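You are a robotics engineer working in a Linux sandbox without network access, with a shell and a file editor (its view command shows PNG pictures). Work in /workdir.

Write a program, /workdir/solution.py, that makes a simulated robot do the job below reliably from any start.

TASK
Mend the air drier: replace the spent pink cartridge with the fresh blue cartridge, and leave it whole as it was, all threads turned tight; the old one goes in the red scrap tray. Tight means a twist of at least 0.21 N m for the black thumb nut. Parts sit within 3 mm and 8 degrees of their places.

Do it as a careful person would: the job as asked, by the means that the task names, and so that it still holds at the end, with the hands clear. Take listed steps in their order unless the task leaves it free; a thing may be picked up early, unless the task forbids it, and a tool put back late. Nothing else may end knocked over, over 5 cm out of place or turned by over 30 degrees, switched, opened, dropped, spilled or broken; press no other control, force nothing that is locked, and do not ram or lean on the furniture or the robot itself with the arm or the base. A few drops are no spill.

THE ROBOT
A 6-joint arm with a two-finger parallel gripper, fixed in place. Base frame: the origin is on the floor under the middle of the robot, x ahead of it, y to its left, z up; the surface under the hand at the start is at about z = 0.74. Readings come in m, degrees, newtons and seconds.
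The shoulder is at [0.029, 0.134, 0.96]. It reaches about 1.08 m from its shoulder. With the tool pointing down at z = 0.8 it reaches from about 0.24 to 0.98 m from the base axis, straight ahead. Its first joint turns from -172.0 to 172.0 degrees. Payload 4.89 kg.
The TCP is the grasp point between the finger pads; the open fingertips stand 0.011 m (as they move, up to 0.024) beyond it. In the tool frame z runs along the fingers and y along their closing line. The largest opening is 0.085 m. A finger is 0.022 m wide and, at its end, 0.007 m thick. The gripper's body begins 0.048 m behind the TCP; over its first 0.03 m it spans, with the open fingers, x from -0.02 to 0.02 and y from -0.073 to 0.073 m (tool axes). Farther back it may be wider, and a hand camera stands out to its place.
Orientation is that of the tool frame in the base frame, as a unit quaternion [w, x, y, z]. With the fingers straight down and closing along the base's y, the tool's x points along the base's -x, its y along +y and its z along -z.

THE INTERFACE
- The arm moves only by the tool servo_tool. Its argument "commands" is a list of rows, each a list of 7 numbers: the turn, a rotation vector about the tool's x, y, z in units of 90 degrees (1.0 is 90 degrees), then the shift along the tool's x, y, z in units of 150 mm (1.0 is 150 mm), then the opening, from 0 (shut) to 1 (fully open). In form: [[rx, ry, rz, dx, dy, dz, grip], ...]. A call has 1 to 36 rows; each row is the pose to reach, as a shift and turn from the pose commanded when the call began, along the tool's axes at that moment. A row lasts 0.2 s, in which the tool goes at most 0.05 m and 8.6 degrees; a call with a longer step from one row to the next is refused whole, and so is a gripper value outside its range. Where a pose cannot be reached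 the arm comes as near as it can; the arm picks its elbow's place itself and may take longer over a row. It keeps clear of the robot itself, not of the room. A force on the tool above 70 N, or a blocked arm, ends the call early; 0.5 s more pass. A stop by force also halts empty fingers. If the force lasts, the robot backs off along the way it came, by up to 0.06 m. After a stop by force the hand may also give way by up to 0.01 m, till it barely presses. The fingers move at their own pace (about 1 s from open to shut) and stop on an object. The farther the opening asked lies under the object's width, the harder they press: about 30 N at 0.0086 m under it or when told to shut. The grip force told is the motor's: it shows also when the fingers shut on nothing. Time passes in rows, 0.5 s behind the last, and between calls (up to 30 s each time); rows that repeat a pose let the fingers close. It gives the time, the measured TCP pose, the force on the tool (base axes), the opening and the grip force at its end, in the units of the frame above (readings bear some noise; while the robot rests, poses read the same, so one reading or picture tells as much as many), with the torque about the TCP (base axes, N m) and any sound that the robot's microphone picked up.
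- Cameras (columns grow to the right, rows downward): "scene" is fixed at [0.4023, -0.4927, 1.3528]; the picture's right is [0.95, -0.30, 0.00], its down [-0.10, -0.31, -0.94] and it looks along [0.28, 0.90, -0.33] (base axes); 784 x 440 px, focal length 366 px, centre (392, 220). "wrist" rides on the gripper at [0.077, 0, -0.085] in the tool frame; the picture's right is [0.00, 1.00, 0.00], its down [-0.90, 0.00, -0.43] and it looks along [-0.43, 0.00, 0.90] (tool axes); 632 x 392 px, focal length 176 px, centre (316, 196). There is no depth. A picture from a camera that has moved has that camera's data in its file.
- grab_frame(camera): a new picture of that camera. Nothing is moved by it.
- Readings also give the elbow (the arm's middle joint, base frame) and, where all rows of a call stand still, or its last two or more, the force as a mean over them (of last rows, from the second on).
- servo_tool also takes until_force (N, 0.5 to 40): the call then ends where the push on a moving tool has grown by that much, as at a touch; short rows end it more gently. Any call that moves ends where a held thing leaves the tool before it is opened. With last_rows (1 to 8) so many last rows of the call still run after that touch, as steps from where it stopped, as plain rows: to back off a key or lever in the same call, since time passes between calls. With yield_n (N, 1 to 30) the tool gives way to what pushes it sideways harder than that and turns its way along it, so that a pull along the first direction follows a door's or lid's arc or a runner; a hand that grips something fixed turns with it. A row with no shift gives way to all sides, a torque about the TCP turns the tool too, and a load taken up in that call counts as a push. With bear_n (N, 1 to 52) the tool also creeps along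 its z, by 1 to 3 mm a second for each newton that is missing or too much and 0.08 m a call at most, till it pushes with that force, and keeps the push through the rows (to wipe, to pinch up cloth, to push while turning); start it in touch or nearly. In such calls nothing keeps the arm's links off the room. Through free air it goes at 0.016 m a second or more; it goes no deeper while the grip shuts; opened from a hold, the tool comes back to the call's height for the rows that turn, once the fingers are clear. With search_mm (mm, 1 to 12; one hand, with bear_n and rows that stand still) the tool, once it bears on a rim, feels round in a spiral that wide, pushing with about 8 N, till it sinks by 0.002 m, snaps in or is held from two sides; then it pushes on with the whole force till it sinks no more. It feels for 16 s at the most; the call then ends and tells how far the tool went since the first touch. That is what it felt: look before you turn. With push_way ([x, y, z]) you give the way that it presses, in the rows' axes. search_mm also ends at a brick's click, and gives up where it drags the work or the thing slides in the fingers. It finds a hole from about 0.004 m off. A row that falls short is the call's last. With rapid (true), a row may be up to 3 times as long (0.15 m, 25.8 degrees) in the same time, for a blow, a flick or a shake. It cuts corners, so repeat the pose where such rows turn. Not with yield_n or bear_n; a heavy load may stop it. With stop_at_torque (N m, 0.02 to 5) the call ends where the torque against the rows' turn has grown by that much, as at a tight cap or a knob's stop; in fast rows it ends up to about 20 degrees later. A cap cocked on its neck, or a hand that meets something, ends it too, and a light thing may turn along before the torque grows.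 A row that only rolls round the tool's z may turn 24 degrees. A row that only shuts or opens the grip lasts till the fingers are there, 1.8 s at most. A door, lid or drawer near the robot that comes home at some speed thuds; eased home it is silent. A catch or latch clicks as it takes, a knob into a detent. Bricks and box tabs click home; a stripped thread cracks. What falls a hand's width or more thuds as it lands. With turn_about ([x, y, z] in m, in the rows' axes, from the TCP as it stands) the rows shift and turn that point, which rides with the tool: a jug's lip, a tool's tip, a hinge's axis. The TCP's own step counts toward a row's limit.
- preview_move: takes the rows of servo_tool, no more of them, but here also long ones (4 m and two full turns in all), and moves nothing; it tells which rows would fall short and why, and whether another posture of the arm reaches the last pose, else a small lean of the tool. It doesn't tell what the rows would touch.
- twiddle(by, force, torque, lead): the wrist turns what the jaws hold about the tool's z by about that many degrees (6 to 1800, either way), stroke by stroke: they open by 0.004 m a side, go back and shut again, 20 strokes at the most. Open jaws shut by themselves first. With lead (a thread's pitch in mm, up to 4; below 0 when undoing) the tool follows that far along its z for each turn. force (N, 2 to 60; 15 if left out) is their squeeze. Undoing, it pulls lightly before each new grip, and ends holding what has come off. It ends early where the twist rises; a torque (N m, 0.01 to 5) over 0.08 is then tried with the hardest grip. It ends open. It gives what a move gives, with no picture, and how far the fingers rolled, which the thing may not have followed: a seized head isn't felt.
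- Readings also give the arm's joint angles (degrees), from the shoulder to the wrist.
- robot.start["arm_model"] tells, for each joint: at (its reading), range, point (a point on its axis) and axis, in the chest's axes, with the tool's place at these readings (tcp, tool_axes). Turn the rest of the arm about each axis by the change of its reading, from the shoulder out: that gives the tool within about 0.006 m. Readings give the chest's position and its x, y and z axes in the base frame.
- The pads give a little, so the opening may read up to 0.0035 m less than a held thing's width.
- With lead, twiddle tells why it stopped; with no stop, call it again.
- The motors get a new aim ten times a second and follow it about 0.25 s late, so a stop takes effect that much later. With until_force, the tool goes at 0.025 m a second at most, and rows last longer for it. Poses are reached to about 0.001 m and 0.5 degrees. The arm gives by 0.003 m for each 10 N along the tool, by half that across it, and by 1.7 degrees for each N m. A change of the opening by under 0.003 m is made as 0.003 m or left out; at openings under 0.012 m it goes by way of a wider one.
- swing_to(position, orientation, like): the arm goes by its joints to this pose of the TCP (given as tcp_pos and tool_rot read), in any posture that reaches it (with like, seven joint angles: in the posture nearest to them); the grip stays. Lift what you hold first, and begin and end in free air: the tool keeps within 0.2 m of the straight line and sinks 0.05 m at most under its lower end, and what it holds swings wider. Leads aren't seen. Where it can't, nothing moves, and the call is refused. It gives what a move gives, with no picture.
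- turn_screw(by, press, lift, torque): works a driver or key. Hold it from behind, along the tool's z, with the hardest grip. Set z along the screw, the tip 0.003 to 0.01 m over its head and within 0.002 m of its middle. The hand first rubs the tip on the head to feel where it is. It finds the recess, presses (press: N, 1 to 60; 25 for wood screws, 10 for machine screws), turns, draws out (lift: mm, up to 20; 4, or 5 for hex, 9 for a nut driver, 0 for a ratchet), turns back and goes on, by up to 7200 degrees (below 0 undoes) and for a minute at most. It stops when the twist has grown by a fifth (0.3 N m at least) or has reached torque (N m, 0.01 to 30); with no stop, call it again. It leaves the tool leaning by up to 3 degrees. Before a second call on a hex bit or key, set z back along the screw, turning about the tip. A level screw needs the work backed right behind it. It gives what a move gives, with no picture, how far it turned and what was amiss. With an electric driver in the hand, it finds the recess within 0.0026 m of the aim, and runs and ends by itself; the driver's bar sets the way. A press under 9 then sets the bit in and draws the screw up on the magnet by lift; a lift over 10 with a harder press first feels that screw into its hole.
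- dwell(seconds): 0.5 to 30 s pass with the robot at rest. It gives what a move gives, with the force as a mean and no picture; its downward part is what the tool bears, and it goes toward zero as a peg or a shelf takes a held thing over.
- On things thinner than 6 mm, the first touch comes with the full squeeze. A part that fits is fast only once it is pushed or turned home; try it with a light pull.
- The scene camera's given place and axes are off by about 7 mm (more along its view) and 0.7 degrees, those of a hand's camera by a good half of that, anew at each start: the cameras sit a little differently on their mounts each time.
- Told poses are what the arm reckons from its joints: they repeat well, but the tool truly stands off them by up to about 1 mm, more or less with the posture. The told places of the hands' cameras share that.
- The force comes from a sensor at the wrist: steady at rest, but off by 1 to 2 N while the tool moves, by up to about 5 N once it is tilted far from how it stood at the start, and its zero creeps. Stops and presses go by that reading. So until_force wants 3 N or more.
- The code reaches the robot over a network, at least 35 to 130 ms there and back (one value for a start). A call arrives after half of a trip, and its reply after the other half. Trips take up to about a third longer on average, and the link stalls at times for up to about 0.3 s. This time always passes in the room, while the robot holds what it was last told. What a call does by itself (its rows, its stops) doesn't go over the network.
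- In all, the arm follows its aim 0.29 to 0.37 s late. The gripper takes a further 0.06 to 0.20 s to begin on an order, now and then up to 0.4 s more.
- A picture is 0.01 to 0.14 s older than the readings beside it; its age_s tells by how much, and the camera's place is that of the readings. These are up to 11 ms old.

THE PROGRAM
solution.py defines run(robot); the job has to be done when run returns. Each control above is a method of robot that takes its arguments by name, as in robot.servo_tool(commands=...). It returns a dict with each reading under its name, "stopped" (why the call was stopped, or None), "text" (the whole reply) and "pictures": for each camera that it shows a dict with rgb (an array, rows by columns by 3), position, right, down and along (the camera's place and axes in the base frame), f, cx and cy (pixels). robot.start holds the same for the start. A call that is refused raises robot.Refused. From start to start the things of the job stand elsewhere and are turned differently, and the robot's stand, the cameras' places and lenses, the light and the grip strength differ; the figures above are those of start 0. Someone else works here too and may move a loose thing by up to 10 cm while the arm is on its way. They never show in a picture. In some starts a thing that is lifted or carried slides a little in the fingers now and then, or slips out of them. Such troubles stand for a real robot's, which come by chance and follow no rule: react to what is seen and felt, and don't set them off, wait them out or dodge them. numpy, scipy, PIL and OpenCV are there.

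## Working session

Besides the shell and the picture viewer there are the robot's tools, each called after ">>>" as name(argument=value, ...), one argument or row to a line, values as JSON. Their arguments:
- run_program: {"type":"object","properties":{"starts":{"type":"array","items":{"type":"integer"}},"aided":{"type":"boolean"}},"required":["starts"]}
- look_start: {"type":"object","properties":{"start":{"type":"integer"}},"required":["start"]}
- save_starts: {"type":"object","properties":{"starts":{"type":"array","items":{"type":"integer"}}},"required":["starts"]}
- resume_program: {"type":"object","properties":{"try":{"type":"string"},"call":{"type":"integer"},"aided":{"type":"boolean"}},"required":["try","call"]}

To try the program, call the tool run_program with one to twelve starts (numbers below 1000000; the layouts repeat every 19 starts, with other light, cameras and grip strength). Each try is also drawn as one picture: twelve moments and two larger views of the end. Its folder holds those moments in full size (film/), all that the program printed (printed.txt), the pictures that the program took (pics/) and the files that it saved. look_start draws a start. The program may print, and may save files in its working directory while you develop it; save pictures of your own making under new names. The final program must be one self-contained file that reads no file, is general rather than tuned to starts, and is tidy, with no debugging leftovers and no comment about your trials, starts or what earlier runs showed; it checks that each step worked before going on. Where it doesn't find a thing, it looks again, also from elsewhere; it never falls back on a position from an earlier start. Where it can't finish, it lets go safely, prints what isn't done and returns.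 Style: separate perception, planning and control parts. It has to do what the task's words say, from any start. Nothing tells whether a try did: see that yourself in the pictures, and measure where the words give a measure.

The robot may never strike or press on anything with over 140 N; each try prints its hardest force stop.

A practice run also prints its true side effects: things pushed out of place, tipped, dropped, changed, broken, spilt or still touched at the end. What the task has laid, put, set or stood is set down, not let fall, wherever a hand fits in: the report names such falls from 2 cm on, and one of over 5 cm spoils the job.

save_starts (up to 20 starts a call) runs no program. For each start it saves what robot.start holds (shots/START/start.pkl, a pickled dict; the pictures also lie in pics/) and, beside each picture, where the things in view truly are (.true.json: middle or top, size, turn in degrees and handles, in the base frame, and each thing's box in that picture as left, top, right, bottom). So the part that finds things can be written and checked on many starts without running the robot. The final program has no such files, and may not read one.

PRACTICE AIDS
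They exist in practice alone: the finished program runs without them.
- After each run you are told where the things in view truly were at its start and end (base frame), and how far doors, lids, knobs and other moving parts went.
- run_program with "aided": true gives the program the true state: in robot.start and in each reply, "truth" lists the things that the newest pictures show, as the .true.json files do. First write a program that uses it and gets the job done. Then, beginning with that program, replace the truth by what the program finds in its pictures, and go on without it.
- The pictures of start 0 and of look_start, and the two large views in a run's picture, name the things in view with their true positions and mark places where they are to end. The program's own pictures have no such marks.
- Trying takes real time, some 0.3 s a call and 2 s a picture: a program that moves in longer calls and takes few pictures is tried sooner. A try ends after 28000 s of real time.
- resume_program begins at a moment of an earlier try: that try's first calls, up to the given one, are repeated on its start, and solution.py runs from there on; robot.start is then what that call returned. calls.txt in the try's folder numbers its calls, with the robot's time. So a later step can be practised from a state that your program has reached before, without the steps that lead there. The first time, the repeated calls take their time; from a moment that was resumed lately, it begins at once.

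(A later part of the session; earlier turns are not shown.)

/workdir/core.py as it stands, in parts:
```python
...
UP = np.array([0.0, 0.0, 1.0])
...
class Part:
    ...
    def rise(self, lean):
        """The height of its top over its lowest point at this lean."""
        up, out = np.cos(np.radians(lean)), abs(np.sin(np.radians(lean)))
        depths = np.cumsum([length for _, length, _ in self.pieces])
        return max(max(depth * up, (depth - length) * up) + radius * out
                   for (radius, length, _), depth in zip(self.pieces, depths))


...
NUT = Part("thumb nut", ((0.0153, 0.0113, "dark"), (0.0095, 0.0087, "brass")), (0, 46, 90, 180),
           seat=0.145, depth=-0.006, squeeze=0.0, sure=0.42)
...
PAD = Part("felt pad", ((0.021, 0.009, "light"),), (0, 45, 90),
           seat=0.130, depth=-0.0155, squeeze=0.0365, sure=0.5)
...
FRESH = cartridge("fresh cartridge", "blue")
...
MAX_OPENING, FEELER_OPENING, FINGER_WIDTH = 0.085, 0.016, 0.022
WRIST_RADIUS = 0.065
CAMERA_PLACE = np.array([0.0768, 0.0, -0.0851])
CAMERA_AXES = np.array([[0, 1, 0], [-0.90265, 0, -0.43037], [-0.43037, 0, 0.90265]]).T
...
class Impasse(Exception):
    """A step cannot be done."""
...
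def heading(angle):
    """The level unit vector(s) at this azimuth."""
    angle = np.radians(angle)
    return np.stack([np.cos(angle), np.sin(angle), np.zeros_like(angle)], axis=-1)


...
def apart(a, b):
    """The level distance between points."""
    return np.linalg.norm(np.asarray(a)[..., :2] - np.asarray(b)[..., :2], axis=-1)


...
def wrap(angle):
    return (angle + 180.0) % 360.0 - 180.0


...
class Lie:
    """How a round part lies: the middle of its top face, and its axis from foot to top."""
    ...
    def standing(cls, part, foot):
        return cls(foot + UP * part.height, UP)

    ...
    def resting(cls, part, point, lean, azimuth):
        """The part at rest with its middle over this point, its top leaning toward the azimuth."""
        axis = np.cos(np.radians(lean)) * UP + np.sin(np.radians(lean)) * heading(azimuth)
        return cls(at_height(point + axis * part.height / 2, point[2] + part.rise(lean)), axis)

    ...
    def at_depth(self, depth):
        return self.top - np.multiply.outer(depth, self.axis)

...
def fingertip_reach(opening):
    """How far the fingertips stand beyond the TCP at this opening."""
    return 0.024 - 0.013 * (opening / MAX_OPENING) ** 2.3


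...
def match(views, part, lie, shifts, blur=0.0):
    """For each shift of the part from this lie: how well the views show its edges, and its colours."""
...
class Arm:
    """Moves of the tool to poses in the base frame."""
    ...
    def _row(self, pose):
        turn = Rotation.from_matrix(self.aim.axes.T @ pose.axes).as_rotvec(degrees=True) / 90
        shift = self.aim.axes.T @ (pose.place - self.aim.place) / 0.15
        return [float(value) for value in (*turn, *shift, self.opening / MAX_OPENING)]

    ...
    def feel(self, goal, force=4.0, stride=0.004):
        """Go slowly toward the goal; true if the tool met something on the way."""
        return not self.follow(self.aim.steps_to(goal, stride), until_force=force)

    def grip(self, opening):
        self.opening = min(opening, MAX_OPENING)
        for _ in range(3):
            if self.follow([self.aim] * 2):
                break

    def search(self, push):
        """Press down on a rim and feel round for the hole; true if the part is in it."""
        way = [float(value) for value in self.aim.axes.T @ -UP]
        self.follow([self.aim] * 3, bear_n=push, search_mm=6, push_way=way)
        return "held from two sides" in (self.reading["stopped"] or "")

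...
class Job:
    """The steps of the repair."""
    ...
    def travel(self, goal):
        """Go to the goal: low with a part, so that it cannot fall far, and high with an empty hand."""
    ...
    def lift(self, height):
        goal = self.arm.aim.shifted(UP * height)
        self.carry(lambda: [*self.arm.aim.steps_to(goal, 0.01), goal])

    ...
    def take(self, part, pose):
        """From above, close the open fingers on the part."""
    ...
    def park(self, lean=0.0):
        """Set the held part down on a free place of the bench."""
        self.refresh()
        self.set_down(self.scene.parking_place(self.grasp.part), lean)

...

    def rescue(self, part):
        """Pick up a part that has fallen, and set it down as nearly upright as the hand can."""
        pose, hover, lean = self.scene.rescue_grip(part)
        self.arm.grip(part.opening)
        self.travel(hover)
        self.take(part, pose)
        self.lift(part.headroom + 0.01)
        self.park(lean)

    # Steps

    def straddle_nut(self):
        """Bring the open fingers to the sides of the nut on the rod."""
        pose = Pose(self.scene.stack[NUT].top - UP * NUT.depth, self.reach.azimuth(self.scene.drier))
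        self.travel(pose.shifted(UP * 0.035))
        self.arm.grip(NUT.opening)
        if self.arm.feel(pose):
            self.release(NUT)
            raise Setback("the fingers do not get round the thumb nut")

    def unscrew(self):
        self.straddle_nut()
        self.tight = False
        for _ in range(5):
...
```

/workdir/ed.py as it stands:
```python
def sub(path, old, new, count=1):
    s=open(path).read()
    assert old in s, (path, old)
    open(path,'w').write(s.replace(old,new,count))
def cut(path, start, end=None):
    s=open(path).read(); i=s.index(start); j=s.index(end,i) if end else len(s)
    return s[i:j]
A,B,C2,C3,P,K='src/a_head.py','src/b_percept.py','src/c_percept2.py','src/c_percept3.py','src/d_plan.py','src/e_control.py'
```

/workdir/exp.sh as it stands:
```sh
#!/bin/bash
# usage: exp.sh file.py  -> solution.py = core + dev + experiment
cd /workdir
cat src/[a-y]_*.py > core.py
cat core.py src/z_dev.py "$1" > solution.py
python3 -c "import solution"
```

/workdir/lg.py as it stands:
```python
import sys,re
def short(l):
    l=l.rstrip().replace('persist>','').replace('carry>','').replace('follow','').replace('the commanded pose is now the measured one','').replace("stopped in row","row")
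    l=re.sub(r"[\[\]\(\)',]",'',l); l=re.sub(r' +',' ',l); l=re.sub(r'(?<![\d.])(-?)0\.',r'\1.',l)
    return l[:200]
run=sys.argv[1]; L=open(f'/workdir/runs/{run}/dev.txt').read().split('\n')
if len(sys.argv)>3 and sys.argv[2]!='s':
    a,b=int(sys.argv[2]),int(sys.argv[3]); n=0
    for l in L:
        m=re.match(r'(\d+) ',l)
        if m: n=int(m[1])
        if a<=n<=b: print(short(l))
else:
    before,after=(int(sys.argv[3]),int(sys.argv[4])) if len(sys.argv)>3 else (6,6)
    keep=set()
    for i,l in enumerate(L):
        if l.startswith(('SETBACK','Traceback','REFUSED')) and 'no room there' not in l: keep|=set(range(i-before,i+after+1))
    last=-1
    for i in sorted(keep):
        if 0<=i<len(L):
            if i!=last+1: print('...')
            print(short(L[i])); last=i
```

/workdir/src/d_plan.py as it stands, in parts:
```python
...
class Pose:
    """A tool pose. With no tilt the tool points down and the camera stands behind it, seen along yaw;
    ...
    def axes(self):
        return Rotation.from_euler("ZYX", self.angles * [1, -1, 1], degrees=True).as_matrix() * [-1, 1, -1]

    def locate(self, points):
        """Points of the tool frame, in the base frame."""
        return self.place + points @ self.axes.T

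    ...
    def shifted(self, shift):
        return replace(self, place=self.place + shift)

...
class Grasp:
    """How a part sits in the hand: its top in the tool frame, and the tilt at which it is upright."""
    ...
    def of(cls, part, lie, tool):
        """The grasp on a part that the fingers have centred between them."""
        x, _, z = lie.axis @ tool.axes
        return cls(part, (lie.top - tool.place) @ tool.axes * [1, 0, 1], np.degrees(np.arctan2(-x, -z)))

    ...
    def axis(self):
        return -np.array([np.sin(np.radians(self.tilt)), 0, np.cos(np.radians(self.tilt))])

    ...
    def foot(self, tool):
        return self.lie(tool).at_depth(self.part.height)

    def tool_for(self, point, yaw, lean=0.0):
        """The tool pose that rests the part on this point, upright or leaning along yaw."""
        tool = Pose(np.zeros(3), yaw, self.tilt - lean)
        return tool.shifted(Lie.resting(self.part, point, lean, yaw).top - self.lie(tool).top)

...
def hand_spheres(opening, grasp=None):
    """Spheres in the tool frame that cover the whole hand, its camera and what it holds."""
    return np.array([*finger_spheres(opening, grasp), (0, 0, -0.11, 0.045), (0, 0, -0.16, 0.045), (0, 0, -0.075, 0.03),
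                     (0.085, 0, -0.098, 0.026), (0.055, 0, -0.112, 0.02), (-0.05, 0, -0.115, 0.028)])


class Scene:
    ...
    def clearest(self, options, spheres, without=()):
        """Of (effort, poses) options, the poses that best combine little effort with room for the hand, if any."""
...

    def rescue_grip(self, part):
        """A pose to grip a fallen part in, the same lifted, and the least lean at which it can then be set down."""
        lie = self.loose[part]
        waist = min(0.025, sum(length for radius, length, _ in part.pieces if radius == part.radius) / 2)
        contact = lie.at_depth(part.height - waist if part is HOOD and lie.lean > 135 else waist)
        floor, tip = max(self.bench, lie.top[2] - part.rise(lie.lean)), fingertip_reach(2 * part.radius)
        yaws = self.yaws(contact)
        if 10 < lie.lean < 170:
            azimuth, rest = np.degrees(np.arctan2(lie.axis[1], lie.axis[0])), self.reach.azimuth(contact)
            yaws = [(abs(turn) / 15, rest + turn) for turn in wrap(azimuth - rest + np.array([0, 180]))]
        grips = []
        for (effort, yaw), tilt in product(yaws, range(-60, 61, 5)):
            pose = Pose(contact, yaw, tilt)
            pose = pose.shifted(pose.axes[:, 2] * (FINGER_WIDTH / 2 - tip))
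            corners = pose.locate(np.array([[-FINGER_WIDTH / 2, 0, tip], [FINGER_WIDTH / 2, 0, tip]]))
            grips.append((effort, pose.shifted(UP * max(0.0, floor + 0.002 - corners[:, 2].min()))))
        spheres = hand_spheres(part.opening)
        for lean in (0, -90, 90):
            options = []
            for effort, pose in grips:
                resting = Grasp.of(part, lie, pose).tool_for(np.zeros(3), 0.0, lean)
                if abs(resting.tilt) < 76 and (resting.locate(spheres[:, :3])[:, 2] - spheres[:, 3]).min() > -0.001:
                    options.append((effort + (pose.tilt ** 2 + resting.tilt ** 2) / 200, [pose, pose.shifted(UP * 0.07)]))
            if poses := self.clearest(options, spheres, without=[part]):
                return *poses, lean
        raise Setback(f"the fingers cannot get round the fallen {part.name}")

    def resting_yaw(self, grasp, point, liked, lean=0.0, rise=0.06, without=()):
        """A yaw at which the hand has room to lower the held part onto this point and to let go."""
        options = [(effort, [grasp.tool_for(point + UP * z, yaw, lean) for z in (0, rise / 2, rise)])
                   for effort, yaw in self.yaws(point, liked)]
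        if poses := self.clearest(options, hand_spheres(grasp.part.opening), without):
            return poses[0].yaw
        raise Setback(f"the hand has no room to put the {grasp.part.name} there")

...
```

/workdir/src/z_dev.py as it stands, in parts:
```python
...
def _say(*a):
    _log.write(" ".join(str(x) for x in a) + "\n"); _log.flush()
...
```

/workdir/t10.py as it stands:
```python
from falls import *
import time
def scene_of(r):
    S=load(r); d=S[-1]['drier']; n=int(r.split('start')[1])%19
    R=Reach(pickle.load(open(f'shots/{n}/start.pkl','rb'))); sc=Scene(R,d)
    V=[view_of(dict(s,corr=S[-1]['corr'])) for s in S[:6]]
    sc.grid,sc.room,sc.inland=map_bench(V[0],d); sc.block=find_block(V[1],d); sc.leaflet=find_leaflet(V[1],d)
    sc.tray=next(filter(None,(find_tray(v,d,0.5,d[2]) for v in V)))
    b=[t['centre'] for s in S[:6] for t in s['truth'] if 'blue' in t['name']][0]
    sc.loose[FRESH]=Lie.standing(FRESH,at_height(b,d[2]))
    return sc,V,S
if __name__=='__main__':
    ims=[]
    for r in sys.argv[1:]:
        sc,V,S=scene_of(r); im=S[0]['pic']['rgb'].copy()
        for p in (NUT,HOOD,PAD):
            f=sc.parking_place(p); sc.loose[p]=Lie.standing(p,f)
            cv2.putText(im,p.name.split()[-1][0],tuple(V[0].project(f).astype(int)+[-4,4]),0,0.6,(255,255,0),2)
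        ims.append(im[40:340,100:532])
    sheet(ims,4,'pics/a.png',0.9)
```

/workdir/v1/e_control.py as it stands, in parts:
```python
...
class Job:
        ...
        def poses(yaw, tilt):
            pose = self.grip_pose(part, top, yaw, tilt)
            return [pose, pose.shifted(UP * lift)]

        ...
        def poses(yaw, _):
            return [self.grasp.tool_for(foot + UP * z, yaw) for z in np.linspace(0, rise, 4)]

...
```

View /workdir/runs/015_start5/film.png

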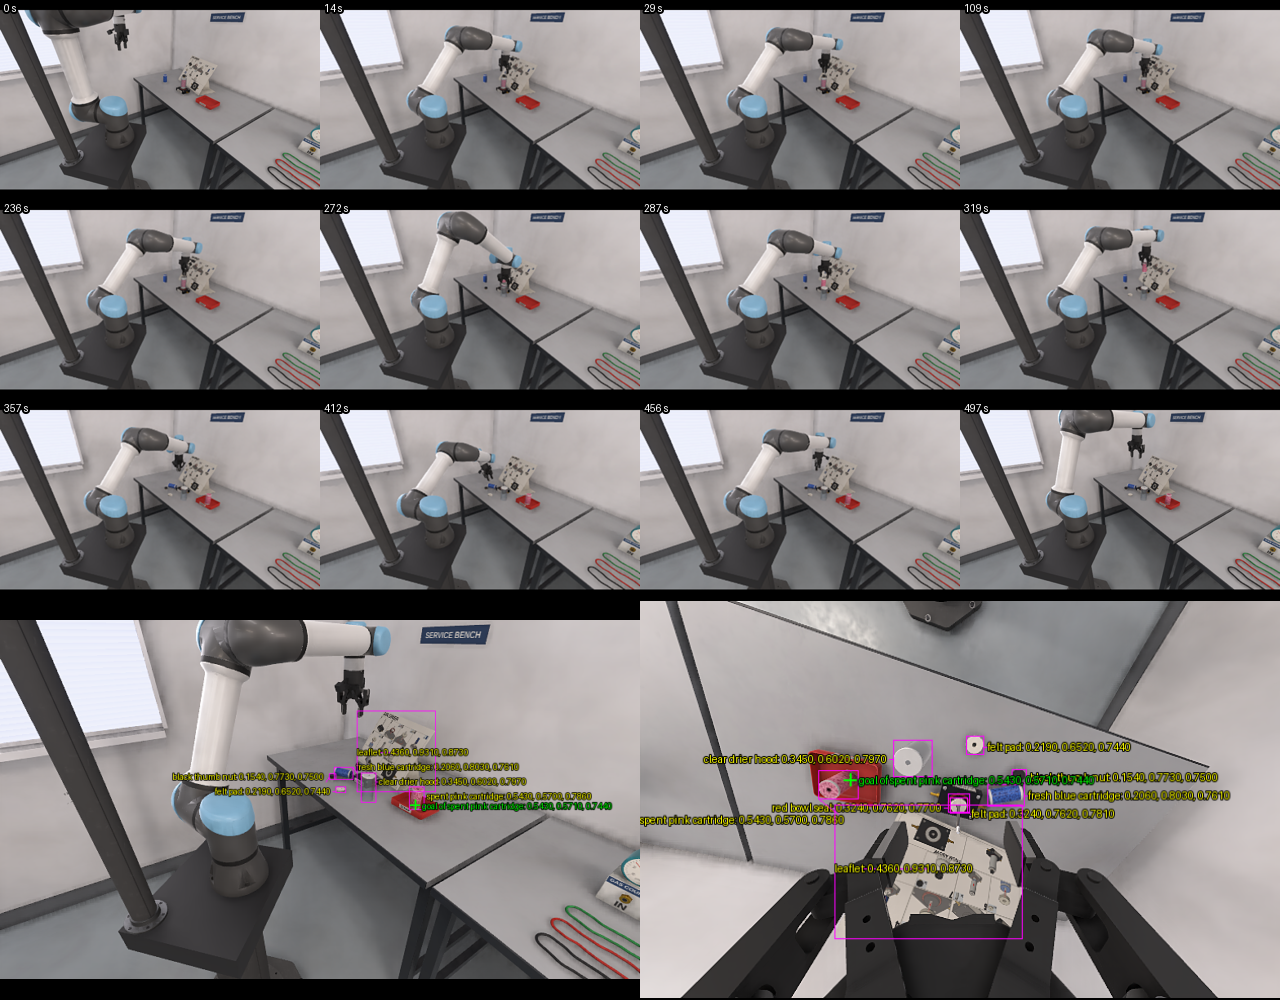

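```bash
cd /workdir && python3 lg.py 015_start5 66 99; cat falls.py sh.py
```

```text
66 t=337.1 fit>fetch>grip> .5434 .5702 .8828 61.5 .2 . F .11 -.36 .19 w .0698 .1
67 t=344.9 fit>fetch>travel> .1106 .9477 .8776 78.8 9.7 .1 F .02 -.07 .28 w .0698 .0
68 fit>fetch>refresh>look PIC wrist
69 t=349.6 fit>fetch>take>feel> .1098 .9469 .8134 78.8 9.7 .1 F .1 .4 .5 w .0698 .1
70 t=351.9 fit>fetch>take>grip> .1098 .9469 .8135 78.8 9.7 .1 F -.07 .18 .65 w .0421 33.9
 T blue .11 .945 .782 0
71 t=353.6 fit>fetch>lift> .1098 .9469 .8489 78.8 9.7 .1 F .0 .2 -1.2 w .0421 34.3
 T blue .11 .945 .817 0
72 t=357.4 fit>slide_on>travel> .2658 .8143 .9399 78.7 9.8 .1 F .2 -.9 .0 w .0122 1.6 row 15: the held thing left the tool; 
 T blue .21 .816 .761 90
73 t=359.5 check_hold>release>grip> .2658 .8142 .9401 78.7 9.8 .1 F .16 -.54 -.03 w .0641 .0
 T blue .208 .811 .761 90
74 t=361.9 check_hold>release>lift> .2655 .814 1.0047 78.7 9.8 .1 F -.1 -.5 -.6 w .0641 .1
SETBACK the fresh cartridge has left the fingers
75 t=363.4 recover>grip> .2655 .814 1.0049 78.7 9.8 .1 F -.22 -.46 -.45 w .0853 .0
76 t=367.8 sweep>study>travel> .1697 .8337 1.0696 -33.2 -. .1 F .23 -.28 .43 w .0853 .0
77 recover>search_bench>sweep>study>look PIC wrist
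78 t=371.9 sweep>study>travel> .2216 .7146 1.0697 66.5 -.3 -.1 F -.19 -.07 .29 w .0853 .0
79 recover>search_bench>sweep>study>look PIC wrist
80 t=375.9 sweep>study>travel> .3673 .78 1.0693 166.6 .1 . F -.4 -.49 .56 w .0853 .0
81 recover>search_bench>sweep>study>look PIC wrist
82 t=389.3 search_bench>study>travel> .159 .8374 .9528 -29.5 .1 .1 F .3 -.31 .48 w .0853 .0
83 recover>search_bench>study>look PIC wrist
84 t=393.4 search_bench>study>travel> .1892 .7576 .9528 70.3 -. . F -.36 .16 .26 w .0853 .0
85 recover>search_bench>study>look PIC wrist
86 t=397.3 search_bench>study>travel> .263 .8005 .9532 170.2 -.1 -. F -.06 -.3 .21 w .0853 .1
87 recover>search_bench>study>look PIC wrist
88 fit>fetch>refresh>look PIC wrist
89 t=404.0 fit>fetch>grip> .2629 .8005 .9533 170.2 -.1 -. F -.18 -.46 -.26 w .0698 .1
90 t=405.3 fit>fetch>rescue>grip> .2629 .8005 .9533 170.2 -.1 -. F -.21 -.47 -.25 w .0641 .1
91 t=411.9 fetch>rescue>travel> .1865 .8175 .8387 -18.2 30.3 .1 F 1.55 -.03 1.09 w .0641 .1
92 t=416.2 fetch>rescue>take>feel> .1864 .818 .7681 -18.2 30.3 .1 F 1.0 -.4 .9 w .0641 .0
93 t=418.6 fetch>rescue>take>grip> .1865 .8178 .7682 -18. 30. .1 F 1.08 -.16 1.27 w .0418 34.8
94 t=420.1 fetch>rescue>lift> .1864 .8178 .8108 -18. 29.9 . F .7 -.7 .3 w .0058 .4 row 5: the held thing left the tool; 
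 T blue .207 .808 .761 90
95 t=422.0 check_hold>release>grip> .1865 .8178 .8107 -18. 29.9 . F 1.23 -.35 .28 w .0641 .0
 T blue .206 .803 .761 90
96 t=424.3 check_hold>release>lift> .1866 .8179 .8758 -18. 29.9 . F 1.1 .3 .5 w .0641 .1
SETBACK the fresh cartridge has left the fingers
97 t=425.9 recover>grip> .1866 .8179 .8758 -18. 29.9 . F 1.1 .14 .44 w .085 .0
98 t=429.6 sweep>study>travel> .1538 .8366 1.0695 -32.5 -. . F -.3 -.33 .36 w .085 .1
99 recover>search_bench>sweep>study>look PIC wrist
from sh import *
import glob, re, ast
from core import *
NAMES={"thumb nut":NUT,"hood":HOOD,"felt pad":PAD,"spent cartridge":SPENT,"fresh cartridge":FRESH}
def view_of(s):
    cam=HandCamera(); cam.correction=s['corr']
    return cam.view(s['pic'],Pose.from_reading(s['reading']))
def cases(pattern='012_*'):
    for d in sorted(glob.glob('runs/'+pattern)):
        run=d.split('/')[1]; S={s['n']:s for s in load(run)}
        cur=None; out=[]
        for l in open(d+'/dev.txt'):
            if l.startswith('DROP'):
                m=re.match(r'DROP (.*?) \[(.*?)\]',l); cur=dict(run=run,part=NAMES[m[1]],drop=np.array(m[2].split(),float),wide=[],near=[],truth=None); out.append(cur)
            elif l.startswith('LANDED'):
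                t=ast.literal_eval(l[l.index('['):]); cur['truth']=t[0] if t else {}
            elif 'study>look PIC' in l:
                cur['wide' if cur['truth'] is None else 'near'].append(S[int(l.split()[0])])
        yield from out
def masked(s):
    v=view_of(s); T=Pose.from_reading(s['reading']); sp=finger_spheres(s['reading']['grip_width'])
    v.hide(T.locate(sp[:,:3]),sp[:,3]); return v
def draw(s,v,part,lie,R=60,k=3):
    (p,st),_=sketch(part,lie,v.place)
    u,w=v.project(lie.at_depth(part.height/2)).astype(int)
    u=np.clip(u,0,631);w=np.clip(w,0,391)
    im=cv2.resize(cv2.copyMakeBorder(s['pic']['rgb'],R,R,R,R,0)[w:w+2*R,u:u+2*R],None,fx=k,fy=k,interpolation=cv2.INTER_CUBIC)
    for q in v.project(p):
        x,y=((q-[u-R,w-R]+0.5)*k).astype(int); cv2.circle(im,(int(x),int(y)),1,(0,255,0),-1)
    return im
import pickle, cv2, numpy as np, sys
def load(run):
    S=pickle.load(open(f'/workdir/runs/{run}/shots.pkl','rb'))
    for s in S:
        s['pic']=dict(s['pic']); s['pic']['rgb']=cv2.imdecode(s['pic']['rgb'],1)
    return S
def sheet(ims, cols, out, scale=1):
    ims=[cv2.resize(i,None,fx=scale,fy=scale,interpolation=cv2.INTER_CUBIC if scale>1 else cv2.INTER_AREA) for i in ims]
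    h,w=ims[0].shape[:2]
    while len(ims)%cols: ims.append(np.zeros_like(ims[0]))
    M=np.vstack([np.hstack(ims[i:i+cols]) for i in range(0,len(ims),cols)])
    cv2.imwrite(out,M[...,::-1])
```

```bash
cd /workdir && python3 - <<'E'
from ed import *
old=cut(P,"    def rescue_grip","    def resting_yaw")
new='''    def grips_round(self, part):
        """Poses, each with its effort, in which the fingers would close across the axis of a fallen part."""
        lie, tip = self.loose[part], fingertip_reach(2 * part.radius)
        wide = sum(length for radius, length, _ in part.pieces if radius == part.radius)
        waist, floor = min(0.025, wide / 2), max(self.bench, lie.top[2] - part.rise(lie.lean))
        yaws = self.yaws(lie.top)
        if 10 < lie.lean < 170:
            azimuth, rest = np.degrees(np.arctan2(lie.axis[1], lie.axis[0])), self.reach.azimuth(lie.top)
            yaws = [(abs(turn) / 15, rest + turn) for turn in wrap(azimuth - rest + np.array([0, 180]))]
        depths = np.unique(np.linspace(waist, wide - waist, 4).round(4))
        for (effort, yaw), tilt, depth in product(yaws, range(-60, 61, 5), depths):
            pose = Pose(lie.at_depth(depth), yaw, tilt)
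            pose = pose.shifted(pose.axes[:, 2] * (FINGER_WIDTH / 2 - tip))
            corners = pose.locate(np.array([[-FINGER_WIDTH / 2, 0, tip], [FINGER_WIDTH / 2, 0, tip]]))
            pose = pose.shifted(UP * max(0.0, floor + 0.002 - corners[:, 2].min()))
            if Grasp.of(part, lie, pose).clears_palm():
                yield effort + 100 * depth + tilt ** 2 / 200, pose

    def rescue_grip(self, part):
        """A pose to grip a fallen part in, the same lifted, and the least lean at which it can then be set down;
        None if the part is hemmed in."""
        grips, spheres = list(self.grips_round(part)), hand_spheres(part.opening)
        for lean in (0, -90, 90):
            options = []
            for effort, pose in grips:
                rest = Grasp.of(part, self.loose[part], pose).tool_for(np.zeros(3), 0.0, lean)
                if abs(rest.tilt) < 76 and (rest.locate(spheres[:, :3])[:, 2] - spheres[:, 3]).min() > -0.001:
                    options.append((effort + rest.tilt ** 2 / 200, [pose, pose.shifted(UP * 0.07)]))
            if poses := self.clearest(options, spheres, without=[part]):
                return *poses, lean
        return None

    def drag_stroke(self, part):
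        """Poses for the fingertips: over a hemmed-in part, on its back, and where they have drawn it away."""
        lie, obstacles = self.loose[part], self.obstacles([part])
        spine = lie.at_depth(np.linspace(0, part.height, 5))
        back = spine[2] + UP * (part.radius if 30 < lie.lean < 150 else part.height / 2)
        options = []
        for effort, yaw in self.yaws(back):
            onto = Pose(back + UP * fingertip_reach(FEELER_OPENING), yaw)
            for way in (0.04 * heading(yaw), -0.04 * heading(yaw)):
                room = (apart((spine + way / 2)[:, None], obstacles) - obstacles[:, 2]).min()
                options.append((effort - 3000 * room, [onto.shifted(UP * 0.03), onto, onto.shifted(way)]))
        if poses := self.clearest(options, hand_spheres(FEELER_OPENING), without=[part]):
            return poses
        raise Impasse(f"the hand cannot get at the fallen {part.name}")

'''
sub(P,old,new)
sub(P,'''    def tool_for(self, point''','''    def clears_palm(self):
        nearest = self.top - self.axis * np.clip((self.top - PALM_PLACE) @ self.axis, 0, self.part.height)
        return np.linalg.norm(nearest - PALM_PLACE) > self.part.radius + 0.02

    def tool_for(self, point''')
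sub(A,"CAMERA_PLACE =","PALM_PLACE = np.array([0.0, 0.0, -0.068])\nCAMERA_PLACE =")
old=cut(K,"    def rescue(self, part):","    # Steps")
new='''    def rescue(self, part):
        """Pick up a part that has fallen, and set it down as nearly upright as the hand can."""
        if not (grip := self.scene.rescue_grip(part)):
            return self.drag(part)
        pose, hover, lean = grip
        self.arm.grip(part.opening)
        self.travel(hover)
        self.take(part, pose)
        self.lift(part.headroom + 0.01)
        self.park(lean)

    def drag(self, part):
        """Draw a part away from what hems it in, with the fingertips on its back."""
        over, onto, away = self.scene.drag_stroke(part)
        way = away.place - onto.place
        self.arm.grip(FEELER_OPENING)
        self.travel(over)
        self.scene.missing[part] = self.scene.loose.pop(part).at_depth(part.height) + way / 2
        if self.arm.feel(onto.shifted(-UP * 0.006), force=3.0):
            self.arm.feel(self.arm.aim.shifted(way), force=15.0)
        self.lift(0.05)

'''
sub(K,old,new)
E
cat > exp/e3.py <<'E'


# ---- experiment: let go of each part once, somewhere on its way ----
import random as _random
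MOST_ROUNDS = 40
_follow0, _take0, _unscrew0 = Arm.follow, Job.take, Job.unscrew
_st = dict(job=None, left=None, used=set(), phase=None)
_persist0 = Job.persist
def _persist(self, step, done):
    _st["job"] = self; _st["phase"] = id(step)
    ok = _persist0(self, step, done)
    return ok
Job.persist = _persist
def _follow(self, poses, **o):
    j = _st["job"]
    if j is None or j.grasp is None or o or _inspect.stack(0)[1].function != "carry":
        return _follow0(self, poses, **o)
    if _st["phase"] not in _st["used"]:
        _st["used"].add(_st["phase"])
        if len(_st["used"]) == 1: _random.seed(int(j.scene.drier[0] * 1e7) + SEED)
        _st["left"] = _random.randint(2, 20 if j.grasp.part in (NUT, PAD) else 30)
    if _st["left"] is None:
        return _follow0(self, poses, **o)
    if _st["left"] >= len(poses) or _st["left"] > 33:
        _st["left"] -= len(poses)
        if _st["left"] < 0: _st["left"] = 0
        return _follow0(self, poses, **o)
    k, part = _st["left"], j.grasp.part
    _st["left"] = None
    rows = [self._row(p) for p in poses[:k + 2]]
    for r in rows[k:]: r[-1] = (2 * part.radius + 0.006) / MAX_OPENING
    self.reading = self.robot.servo_tool(commands=rows)
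    self.aim = self.pose
    _say("DROP", part.name, np.round(j.grasp.foot(self.aim) - j.scene.drier, 3))
    self.opening = 0.01
    _follow0(self, [self.aim] * 2)
    return True
Arm.follow = _follow
_recover0 = Job.recover
def _recover(self, part):
    _recover0(self, part)
    s = self.scene
    lie = s.loose.get(part) or s.stack.get(part)
    _say("FOUND", part.name, "rod" if part in s.stack else "", lie and (np.round(lie.at_depth(part.height / 2), 3), round(lie.lean)))
Job.recover = _recover
print = lambda *a: _say("PRINT", *a) if str(a[0]).startswith("Setback") else (_say("PRINT", *a), __import__("builtins").print(*a))
SEED = 0
E
./exp.sh exp/e3.py && python3 - <<'E'
from t10 import *
import time
sc,V,S=scene_of('015_start5')
d=sc.drier
sc.stack={}
sc.loose={NUT:Lie.standing(NUT,np.array([.154,.773,d[2]])),FRESH:Lie.resting(FRESH,np.array([.206,.803,d[2]]),90,162)}
t=time.time();print(sc.rescue_grip(FRESH),time.time()-t)
t=time.time();print(sc.drag_stroke(FRESH),time.time()-t)
E
```

```text
(Pose(place=array([0.21647778, 0.79959556, 0.76922373]), yaw=np.float64(-17.999999999999986), tilt=35, roll=0.0), Pose(place=array([0.21647778, 0.79959556, 0.83922373]), yaw=np.float64(-17.999999999999986), tilt=35, roll=0.0), 0) 0.07229328155517578
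[Pose(place=array([0.206 , 0.803 , 0.8354]), yaw=np.float64(145.2450408285274), tilt=0.0, roll=0.0), Pose(place=array([0.206 , 0.803 , 0.8054]), yaw=np.float64(145.2450408285274), tilt=0.0, roll=0.0), Pose(place=array([0.1731361 , 0.82580272, 0.8054    ]), yaw=np.float64(145.2450408285274), tilt=0.0, roll=0.0)] 0.009426593780517578
```

>>> run_program(
  starts=[0,1,2,3,4,5,6,7,8,9],
  aided=true,
)

```text
start 0: the program ran to its end; ended at 1164 s after 343 calls; force stops 0; side effects: drier spent on the floor; picture: runs/016_start0/film.png
truly, at the start (base frame, m): red bowl seal middle [0.668, 0.41, 0.77], turned -90.0 degrees; fresh blue cartridge middle [0.562, 0.534, 0.782], turned 79.0 degrees; clear drier hood middle [0.668, 0.41, 0.828], turned -90.0 degrees; black thumb nut middle [0.668, 0.41, 0.895], turned -90.0 degrees; spent pink cartridge middle [0.668, 0.41, 0.828], turned -90.0 degrees; drier scrap top [0.688, 0.12, 0.744], turned -87.0 degrees
truly, at the end (base frame, m): red bowl seal middle [0.668, 0.41, 0.77], turned -91.0 degrees; fresh blue cartridge middle [0.668, 0.411, 0.828], turned 65.0 degrees; clear drier hood middle [0.668, 0.41, 0.828], turned 160.0 degrees; black thumb nut middle [0.668, 0.41, 0.895], turned 28.0 degrees; drier scrap top [0.688, 0.12, 0.744], turned -87.0 degrees; leaflet middle [0.87, 0.489, 0.873], turned -85.0 degrees; red scrap tray middle [0.688, 0.12, 0.755], turned -87.0 degrees
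Stuck: the spent cartridge cannot be found.
Not done: put the spent cartridge in the tray.

start 1: the program ran to its end; ended at 613 s after 172 calls; force stops 0; side effects: none; picture: runs/016_start1/film.png
truly, at the start (base frame, m): red bowl seal middle [0.798, -0.218, 0.77], turned -135.0 degrees; felt pad middle [0.798, -0.218, 0.781], turned -135.0 degrees; fresh blue cartridge middle [0.698, -0.264, 0.782], turned -25.0 degrees; felt pad middle [0.798, -0.218, 0.874], turned -135.0 degrees; clear drier hood middle [0.798, -0.218, 0.828], turned -135.0 degrees; black thumb nut middle [0.798, -0.218, 0.895], turned -135.0 degrees; spent pink cartridge middle [0.798, -0.218, 0.828], turned -135.0 degrees; drier scrap top [0.607, -0.437, 0.744], turned -132.0 degrees; red scrap tray middle [0.607, -0.437, 0.755], turned -132.0 degrees
truly, at the end (base frame, m): red bowl seal middle [0.798, -0.218, 0.77], turned -135.0 degrees; felt pad middle [0.798, -0.218, 0.781], turned -135.0 degrees; fresh blue cartridge middle [0.798, -0.218, 0.828], turned -21.0 degrees; felt pad middle [0.815, -0.18, 0.777], turned -132.0 degrees; clear drier hood middle [0.672, -0.114, 0.797], turned -129.0 degrees; black thumb nut middle [0.818, -0.081, 0.75], turned 12.0 degrees; spent pink cartridge middle [0.609, -0.438, 0.786], turned -133.0 degrees; drier scrap top [0.607, -0.437, 0.744], turned -132.0 degrees
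Stuck: the hand cannot get at the fallen felt pad.
Stuck: the drier is not ready for the hood.
Stuck: the drier is not ready for the thumb nut.
Not done: fit the felt pad; fit the hood; fit the thumb nut.

start 2: the program ran to its end; ended at 1956 s after 734 calls; force stops 0; side effects: none; picture: runs/016_start2/film.png
truly, at the start (base frame, m): red bowl seal middle [0.618, 0.41, 0.77], turned -90.0 degrees; fresh blue cartridge middle [0.582, 0.551, 0.782], turned 160.0 degrees; clear drier hood middle [0.618, 0.41, 0.828], turned -90.0 degrees; black thumb nut middle [0.618, 0.41, 0.895], turned -90.0 degrees; spent pink cartridge middle [0.618, 0.41, 0.828], turned -90.0 degrees; drier scrap top [0.638, 0.12, 0.744], turned -87.0 degrees
truly, at the end (base frame, m): red bowl seal middle [0.618, 0.41, 0.77], turned -90.0 degrees; fresh blue cartridge middle [0.618, 0.41, 0.828], turned 146.0 degrees; felt pad middle [0.618, 0.409, 0.874], turned -86.0 degrees; clear drier hood middle [0.524, 0.414, 0.797], turned -90.0 degrees; black thumb nut middle [0.773, 0.218, 0.75], turned -21.0 degrees; spent pink cartridge middle [0.638, 0.122, 0.786], turned -90.0 degrees; drier scrap top [0.638, 0.12, 0.744], turned -87.0 degrees; red scrap tray middle [0.638, 0.12, 0.755], turned -87.0 degrees
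Stuck: the drier is not ready for the thumb nut.
Not done: fit the hood; fit the thumb nut.

start 3: the program ran to its end; ended at 1837 s after 664 calls; force stops 0; side effects: none; picture: runs/016_start3/film.png
truly, at the start (base frame, m): red bowl seal middle [0.868, -0.288, 0.77], turned -135.0 degrees; fresh blue cartridge middle [0.794, -0.395, 0.782], turned -114.0 degrees; clear drier hood middle [0.868, -0.288, 0.828], turned -135.0 degrees; black thumb nut middle [0.868, -0.288, 0.895], turned -135.0 degrees; spent pink cartridge middle [0.868, -0.288, 0.828], turned -135.0 degrees; drier scrap top [0.677, -0.508, 0.744], turned -132.0 degrees
truly, at the end (base frame, m): red bowl seal middle [0.869, -0.289, 0.77], turned -135.0 degrees; fresh blue cartridge middle [0.868, -0.289, 0.828], turned -99.0 degrees; felt pad middle [0.868, -0.288, 0.874], turned -120.0 degrees; clear drier hood middle [0.883, -0.157, 0.797], turned -108.0 degrees; black thumb nut middle [0.875, -0.233, 0.778], turned 24.0 degrees; spent pink cartridge middle [0.679, -0.508, 0.786], turned -133.0 degrees; drier scrap top [0.677, -0.508, 0.744], turned -132.0 degrees
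Stuck: the drier is not ready for the thumb nut.
Not done: fit the hood; fit the thumb nut.

start 4: the program ran to its end; ended at 1138 s after 334 calls; force stops 0; side effects: drier spent was dropped, not set down; picture: runs/016_start4/film.png
truly, at the start (base frame, m): red bowl seal middle [0.833, -0.253, 0.77], turned -135.0 degrees; fresh blue cartridge middle [0.671, -0.314, 0.782], turned -104.0 degrees; clear drier hood middle [0.833, -0.253, 0.828], turned -135.0 degrees; black thumb nut middle [0.833, -0.253, 0.895], turned -135.0 degrees; spent pink cartridge middle [0.833, -0.253, 0.828], turned -135.0 degrees; drier scrap top [0.642, -0.472, 0.744], turned -132.0 degrees
truly, at the end (base frame, m): red bowl seal middle [0.832, -0.253, 0.77], turned -135.0 degrees; fresh blue cartridge middle [0.833, -0.254, 0.828], turned -113.0 degrees; clear drier hood middle [0.833, -0.254, 0.828], turned -134.0 degrees; black thumb nut middle [0.833, -0.253, 0.895], turned -121.0 degrees; spent pink cartridge middle [0.822, -0.527, 0.761], turned -172.0 degrees; drier scrap top [0.642, -0.472, 0.744], turned -132.0 degrees
Stuck: the hand cannot get at the fallen spent cartridge.
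Not done: put the spent cartridge in the tray.

start 5: the program ran to its end; ended at 1169 s after 339 calls; force stops 0; side effects: none; picture: runs/016_start5/film.png
truly, at the start (base frame, m): red bowl seal middle [0.324, 0.762, 0.77], turned -45.0 degrees; fresh blue cartridge middle [0.109, 0.945, 0.782], turned 123.0 degrees; clear drier hood middle [0.324, 0.762, 0.828], turned -45.0 degrees; black thumb nut middle [0.324, 0.762, 0.895], turned -45.0 degrees; spent pink cartridge middle [0.324, 0.762, 0.828], turned -45.0 degrees; drier scrap top [0.543, 0.571, 0.744], turned -42.0 degrees
truly, at the end (base frame, m): red bowl seal middle [0.324, 0.762, 0.77], turned -45.0 degrees; fresh blue cartridge middle [0.324, 0.763, 0.828], turned -112.0 degrees; clear drier hood middle [0.324, 0.763, 0.828], turned -63.0 degrees; black thumb nut middle [0.324, 0.762, 0.895], turned -60.0 degrees; spent pink cartridge middle [0.543, 0.569, 0.786], turned -27.0 degrees; drier scrap top [0.543, 0.571, 0.744], turned -42.0 degrees; leaflet middle [0.436, 0.931, 0.873], turned -57.0 degrees
The drier is mended.

start 6: the program ran to its end; ended at 1144 s after 321 calls; force stops 0; side effects: none; picture: runs/016_start6/film.png
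truly, at the start (base frame, m): red bowl seal middle [0.727, -0.218, 0.77], turned -135.0 degrees; fresh blue cartridge middle [0.726, -0.096, 0.782], turned 125.0 degrees; clear drier hood middle [0.727, -0.218, 0.828], turned -135.0 degrees; black thumb nut middle [0.727, -0.218, 0.895], turned -135.0 degrees; spent pink cartridge middle [0.727, -0.218, 0.828], turned -135.0 degrees; drier scrap top [0.536, -0.437, 0.744], turned -132.0 degrees; red scrap tray middle [0.536, -0.437, 0.755], turned -132.0 degrees
truly, at the end (base frame, m): red bowl seal middle [0.727, -0.218, 0.77], turned -135.0 degrees; fresh blue cartridge middle [0.726, -0.218, 0.828], turned 111.0 degrees; clear drier hood middle [0.728, -0.219, 0.828], turned -93.0 degrees; black thumb nut middle [0.727, -0.218, 0.895], turned -174.0 degrees; spent pink cartridge middle [0.535, -0.435, 0.786], turned -133.0 degrees; drier scrap top [0.536, -0.437, 0.744], turned -132.0 degrees
The drier is mended.

start 7: the program ran to its end; ended at 997 s after 280 calls; force stops 0; side effects: none; picture: runs/016_start7/film.png
truly, at the start (base frame, m): red bowl seal middle [0.833, -0.324, 0.77], turned -135.0 degrees; fresh blue cartridge middle [0.942, -0.204, 0.782], turned -76.0 degrees; clear drier hood middle [0.833, -0.324, 0.828], turned -135.0 degrees; black thumb nut middle [0.833, -0.324, 0.895], turned -135.0 degrees; spent pink cartridge middle [0.833, -0.324, 0.828], turned -135.0 degrees; drier scrap top [0.642, -0.543, 0.744], turned -132.0 degrees
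truly, at the end (base frame, m): red bowl seal middle [0.833, -0.324, 0.77], turned -135.0 degrees; fresh blue cartridge middle [0.833, -0.324, 0.828], turned -76.0 degrees; clear drier hood middle [0.834, -0.324, 0.828], turned -133.0 degrees; black thumb nut middle [0.833, -0.324, 0.895], turned -96.0 degrees; spent pink cartridge middle [0.64, -0.544, 0.786], turned -133.0 degrees; drier scrap top [0.642, -0.543, 0.744], turned -132.0 degrees
The drier is mended.

start 8: the program ran to its end; ended at 613 s after 168 calls; force stops 0; side effects: drier fresh on the floor; picture: runs/016_start8/film.png
truly, at the start (base frame, m): red bowl seal middle [0.727, -0.288, 0.77], turned -135.0 degrees; fresh blue cartridge middle [0.735, -0.094, 0.782], turned 174.0 degrees; clear drier hood middle [0.727, -0.288, 0.828], turned -135.0 degrees; black thumb nut middle [0.727, -0.288, 0.895], turned -135.0 degrees; spent pink cartridge middle [0.727, -0.288, 0.828], turned -135.0 degrees; drier scrap top [0.536, -0.508, 0.744], turned -132.0 degrees
truly, at the end (base frame, m): red bowl seal middle [0.727, -0.289, 0.77], turned -135.0 degrees; felt pad middle [0.727, -0.289, 0.781], turned -136.0 degrees; fresh blue cartridge middle [0.75, 0.222, 0.021], turned 12.0 degrees; felt pad middle [0.77, -0.269, 0.774], turned -135.0 degrees; clear drier hood middle [0.532, -0.309, 0.797], turned -137.0 degrees; black thumb nut middle [0.674, -0.258, 0.75], turned -149.0 degrees; spent pink cartridge middle [0.534, -0.508, 0.786], turned -137.0 degrees; drier scrap top [0.536, -0.508, 0.744], turned -132.0 degrees
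Stuck: the fresh cartridge cannot be found.
Stuck: the drier is not ready for the felt pad.
Stuck: the drier is not ready for the hood.
Stuck: the drier is not ready for the thumb nut.
Not done: fit the fresh cartridge; fit the felt pad; fit the hood; fit the thumb nut.

start 9: the program ran to its end; ended at 1106 s after 355 calls; force stops 0; side effects: drier nut on the floor; picture: runs/016_start9/film.png
truly, at the start (base frame, m): red bowl seal middle [0.762, -0.253, 0.77], turned -135.0 degrees; fresh blue cartridge middle [0.932, -0.158, 0.782], turned 161.0 degrees; clear drier hood middle [0.762, -0.253, 0.828], turned -135.0 degrees; black thumb nut middle [0.762, -0.253, 0.895], turned -135.0 degrees; spent pink cartridge middle [0.762, -0.253, 0.828], turned -135.0 degrees; drier scrap top [0.571, -0.472, 0.744], turned -132.0 degrees
truly, at the end (base frame, m): red bowl seal middle [0.763, -0.253, 0.77], turned -135.0 degrees; fresh blue cartridge middle [0.762, -0.253, 0.828], turned 149.0 degrees; clear drier hood middle [0.761, -0.253, 0.829], turned -159.0 degrees; spent pink cartridge middle [0.566, -0.469, 0.786], turned -43.0 degrees; drier scrap top [0.564, -0.469, 0.744], turned -128.0 degrees
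Stuck: the thumb nut cannot be found.
Not done: fit the thumb nut.
```

```bash
cd /workdir && cat > drops.py <<'E'
import sys,glob,re,ast,numpy as np
SH={"thumb nut":"nut","hood":"hood","felt pad":"pad","spent cartridge":"pink","fresh cartridge":"blue"}
for d in sorted(sum((glob.glob('runs/'+p) for p in sys.argv[1:]),[]),key=lambda s:(s[:8],int(s.split('start')[1]))):
    L=open(d+'/dev.txt').read().split('\n'); dr=np.array(re.search(r'drier \[(.*?)\]','\n'.join(L[-3:]))[1].split(),float)
    print(d[5:]); last={}; out=[]; n=0
    for l in L:
        m=re.match(r'(\d+) ',l)
        if m: n=int(m[1])
        if l.startswith('      T'):
            for a,c,t in ast.literal_eval(l[8:]):
                c=np.array(c)-dr
                if a=='pad' and np.hypot(*c[:2])<.004 and abs(c[2]-.041)<.003: continue
                last[a]=(c,t)
        elif l.startswith('DROP'):
            m=re.match(r'DROP (.*?) \[(.*?)\]',l); p=np.array(m[2].split(),float)*1000
            out.append(f"\n  {n} DROP {SH[m[1]]} r{np.hypot(*p[:2]):.0f} h{p[2]:.0f}"); dp=p
        elif l.startswith('FOUND'):
            name=SH[re.match(r'FOUND (thumb nut|hood|felt pad|\w+ cartridge)',l)[1]]
            c,t=last.get(name,(np.zeros(3),None))
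            m=re.search(r'array\(\[(.*?)\]\), (\d+)',l)
            if ' rod ' in l: s=f"rod"
            elif m: s=f"e{np.linalg.norm(np.array(m[1].split(','),float)-dr-c)*1000:.0f}/{m[2]}"
            else: s="NONE"
            if s!='rod': s=f"{name}(r{np.hypot(*c[:2])*1000:.0f} z{c[2]*1000:.0f} t{t}):"+s
            if not out or out[-1]!=s: out.append(s)
        elif l.startswith(('SETBACK','PRINT Stuck')) and 'has left' not in l:
            s='['+re.sub(r'\b(the|is|SETBACK|PRINT) ','',l)[:40]+']'
            if s not in out[-4:]: out.append(s)
        elif 'drag>feel' in l and out[-1]!='DRAG': out.append('DRAG')
    print(' '.join(out)[1:1500])
E
python3 drops.py '016_*'
```

```text
016_start0
  25 DROP nut r156 h21 nut(r146 z9 t0):e1/7 
  48 DROP hood r109 h88 hood(r192 z27 t90):e2/89 
  71 DROP pad r98 h65 pad(r92 z3 t0):e2/1 
  93 DROP pink r178 h85 pink(r484 z-720 t90):NONE [Stuck: spent cartridge cannot be found.] 
  129 DROP blue r13 h195 blue(r215 z20 t90):e1/91 rod 
  188 DROP pad r56 h170 pad(r110 z3 t180):e2/1 rod hood(r227 z56 t0):e1/2 
  257 DROP hood r228 h26 rod [fingers missed thumb nut] nut(r211 z9 t0):e2/15 
  298 DROP nut r150 h20 nut(r176 z9 t0):e1/10 rod
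016_start1
  25 DROP nut r158 h20 nut(r138 z10 t0):e1/8 
  46 DROP hood r1 h193 rod 
  72 DROP pad r50 h180 pad(r40 z41 t25):e177/72 
  98 DROP pink r214 h66 pink(r189 z42 t0):e2/1 
  136 DROP blue r71 h105 blue(r82 z42 t0):e1/3 rod [Stuck: hand cannot get at fallen felt pa] [Stuck: drier not ready for hood.] [Stuck: drier not ready for thumb nut.]
016_start2
  23 DROP nut r0 h181 rod nut(r247 z9 t0):e1/8 
  60 DROP hood r110 h54 hood(r94 z56 t0):e2/2 
  83 DROP pad r128 h90 pad(r113 z3 t0):e2/0 
  104 DROP pink r0 h135 rod 
  132 DROP blue r76 h117 blue(r178 z20 t90):e0/92 rod 
  186 DROP pad r1 h178 rod [fingers missed hood] hood(r94 z56 t0):e2/2 hood(r94 z56 t0):e3/2 hood(r94 z56 t0):e2/2 hood(r94 z56 t0):e3/3 [fingers missed hood] hood(r94 z56 t0):e2/2 hood(r94 z56 t0):e3/3 hood(r94 z56 t0):e4/3 hood(r94 z56 t0):e2/3 [fingers missed hood] hood(r94 z56 t0):e2/2 [Stuck: drier not ready for thumb nut.]
016_start3
  25 DROP nut r71 h165 nut(r54 z38 t0):NONE 
  58 DROP hood r1 h193 rod 
  95 DROP pad r116 h45 pad(r92 z4 t0):e1/3 
  116 DROP pink r1 h104 rod 
  143 DROP blue r59 h186 blue(r241 z21 t90):e2/90 rod 
  202 DROP pad r38 h180 pad(r85 z4 t180):e1/2 rod 
  248 DROP hood r114 h65 hood(r131 z57 t0):e2/2 [hood not where it was] hood(r131 z57 t0):e2/2 hood(r131 z57 t0):e1/2 hood(r131 z57 t0):e2/2 hood(r131 z57 t0):e3/2 [hood not where it was] hood(r131 z57 t0):e2/2 hood(r131 z57 t0):e3/2 hood(r131 z57 t0):e2/2 hood(r131 z57 t0):e1/2 [hood not where it was] hood(r131 z57 t0):e2/2 hood(r131 z57 t0):e3/2 hood(r131 z57 t0):e2/2 [Stuck: drier not ready for thumb nut.]
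016_start4
  25 DROP nut r107 h103 nut(r71 z10 t180):e1/178 
  46 DROP hood r0 h194 rod 
  74 DROP pad r38 h180 pad(r128 z13 t152):e10/1 
  100 DROP pink r85 h118 pink(r1 z88 t0):e282/91 [Stuck: hand cannot get at fallen spent c] 
  126 DROP blue r79 h103 blue(r119 z21 t90):e0/90 rod 
  180 DROP pad r81 h121 pad(r86 z4 t180):e1/6 pad(r85 z4 t180):e2/2 rod 
  275 DROP nut r124 h35 nut(r125 z16 t90):e1/88 rod
016_start5
  25 DROP nut r99 h116 nut(r182 z13 t46):e1/43 
  46 DROP hood r0 h79 rod 
  69 DROP pad r0 h178 rod 
  92 DROP pink r0 h163 rod 
  120 DROP blue r79 h116 blue(r179 z21 t90):e1/91 rod 
  173 DROP pad r154 h20 pad(r153 z4 t0):e2/3 rod 
  213 DROP hood r1 h194 hood(r176 z28 t90):e3/88 rod [fingers missed thumb nut] nut(r216 z10 t0):e2/19 
  294 DROP nut r204 h21 nut(r216 z10 t0):e1/11 rod
016_start6
  25 DROP nut r125 h69 nut(r190 z12 t46):e1/32 
  47 DROP hood r0 h193 rod 
  73 DROP pad r164 h105 pad(r141 z3 t0):e2/5 
  94 DROP pink r1 h95 rod 
  120 DROP blue r122 h35 blue(r121 z41 t0):e1/3 rod 
  162 DROP pad r99 h122 pad(r97 z3 t0):e2/3 rod 
  203 DROP hood r37 h195 hood(r225 z27 t90):e5/91 hood(r142 z56 t0):e3/3 rod 
  276 DROP nut r161 h21 nut(r159 z9 t0):e1/14 rod
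016_start7
  23 DROP nut r0 h180 nut(r114 z9 t180):e1/180 
  48 DROP hood r0 h126 rod 
  74 DROP pad r82 h152 pad(r119 z3 t180):e2/1 
  95 DROP pink r0 h86 rod 
  139 DROP pad r113 h55 pad(r119 z3 t180):e2/1 rod 
  197 DROP nut r121 h35 nut(r127 z9 t180):e1/178 nut(r167 z15 t90):e1/89 rod
016_start8
  25 DROP nut r121 h86 nut(r61 z10 t180):e1/179 
  58 DROP hood r0 h183 rod 
  84 DROP pad r64 h170 pad(r47 z34 t8):e1/10 
  105 DROP pink r0 h154 rod 
  133 DROP blue r29 h195 blue(r511 z-719 t90):NONE [Stuck: fresh cartridge cannot be found.] [Stuck: drier not ready for felt pad.] [Stuck: drier not ready for hood.] [Stuck: drier not ready for thumb nut.]
016_start9
  25 DROP nut r43 h181 nut(r1287 z-730 t0):NONE 
  70 DROP hood r99 h65 hood(r174 z28 t90):e1/90 
  91 DROP pad r1 h178 rod 
  115 DROP pink r90 h96 pink(r216 z21 t90):e2/90 DRAG pink(r216 z21 t90):e2/91 DRAG pink(r216 z21 t90):e1/91 DRAG pink(r216 z21 t90):e1/91 DRAG pink(r219 z21 t90):e1/90 pink(r152 z21 t90):e2/90 
  273 DROP blue r0 h192 rod 
  289 DROP pad r122 h45 pad(r148 z4 t0):e2/3 rod 
  330 DROP hood r165 h15 rod [Stuck: thumb nut cannot be found.]
```

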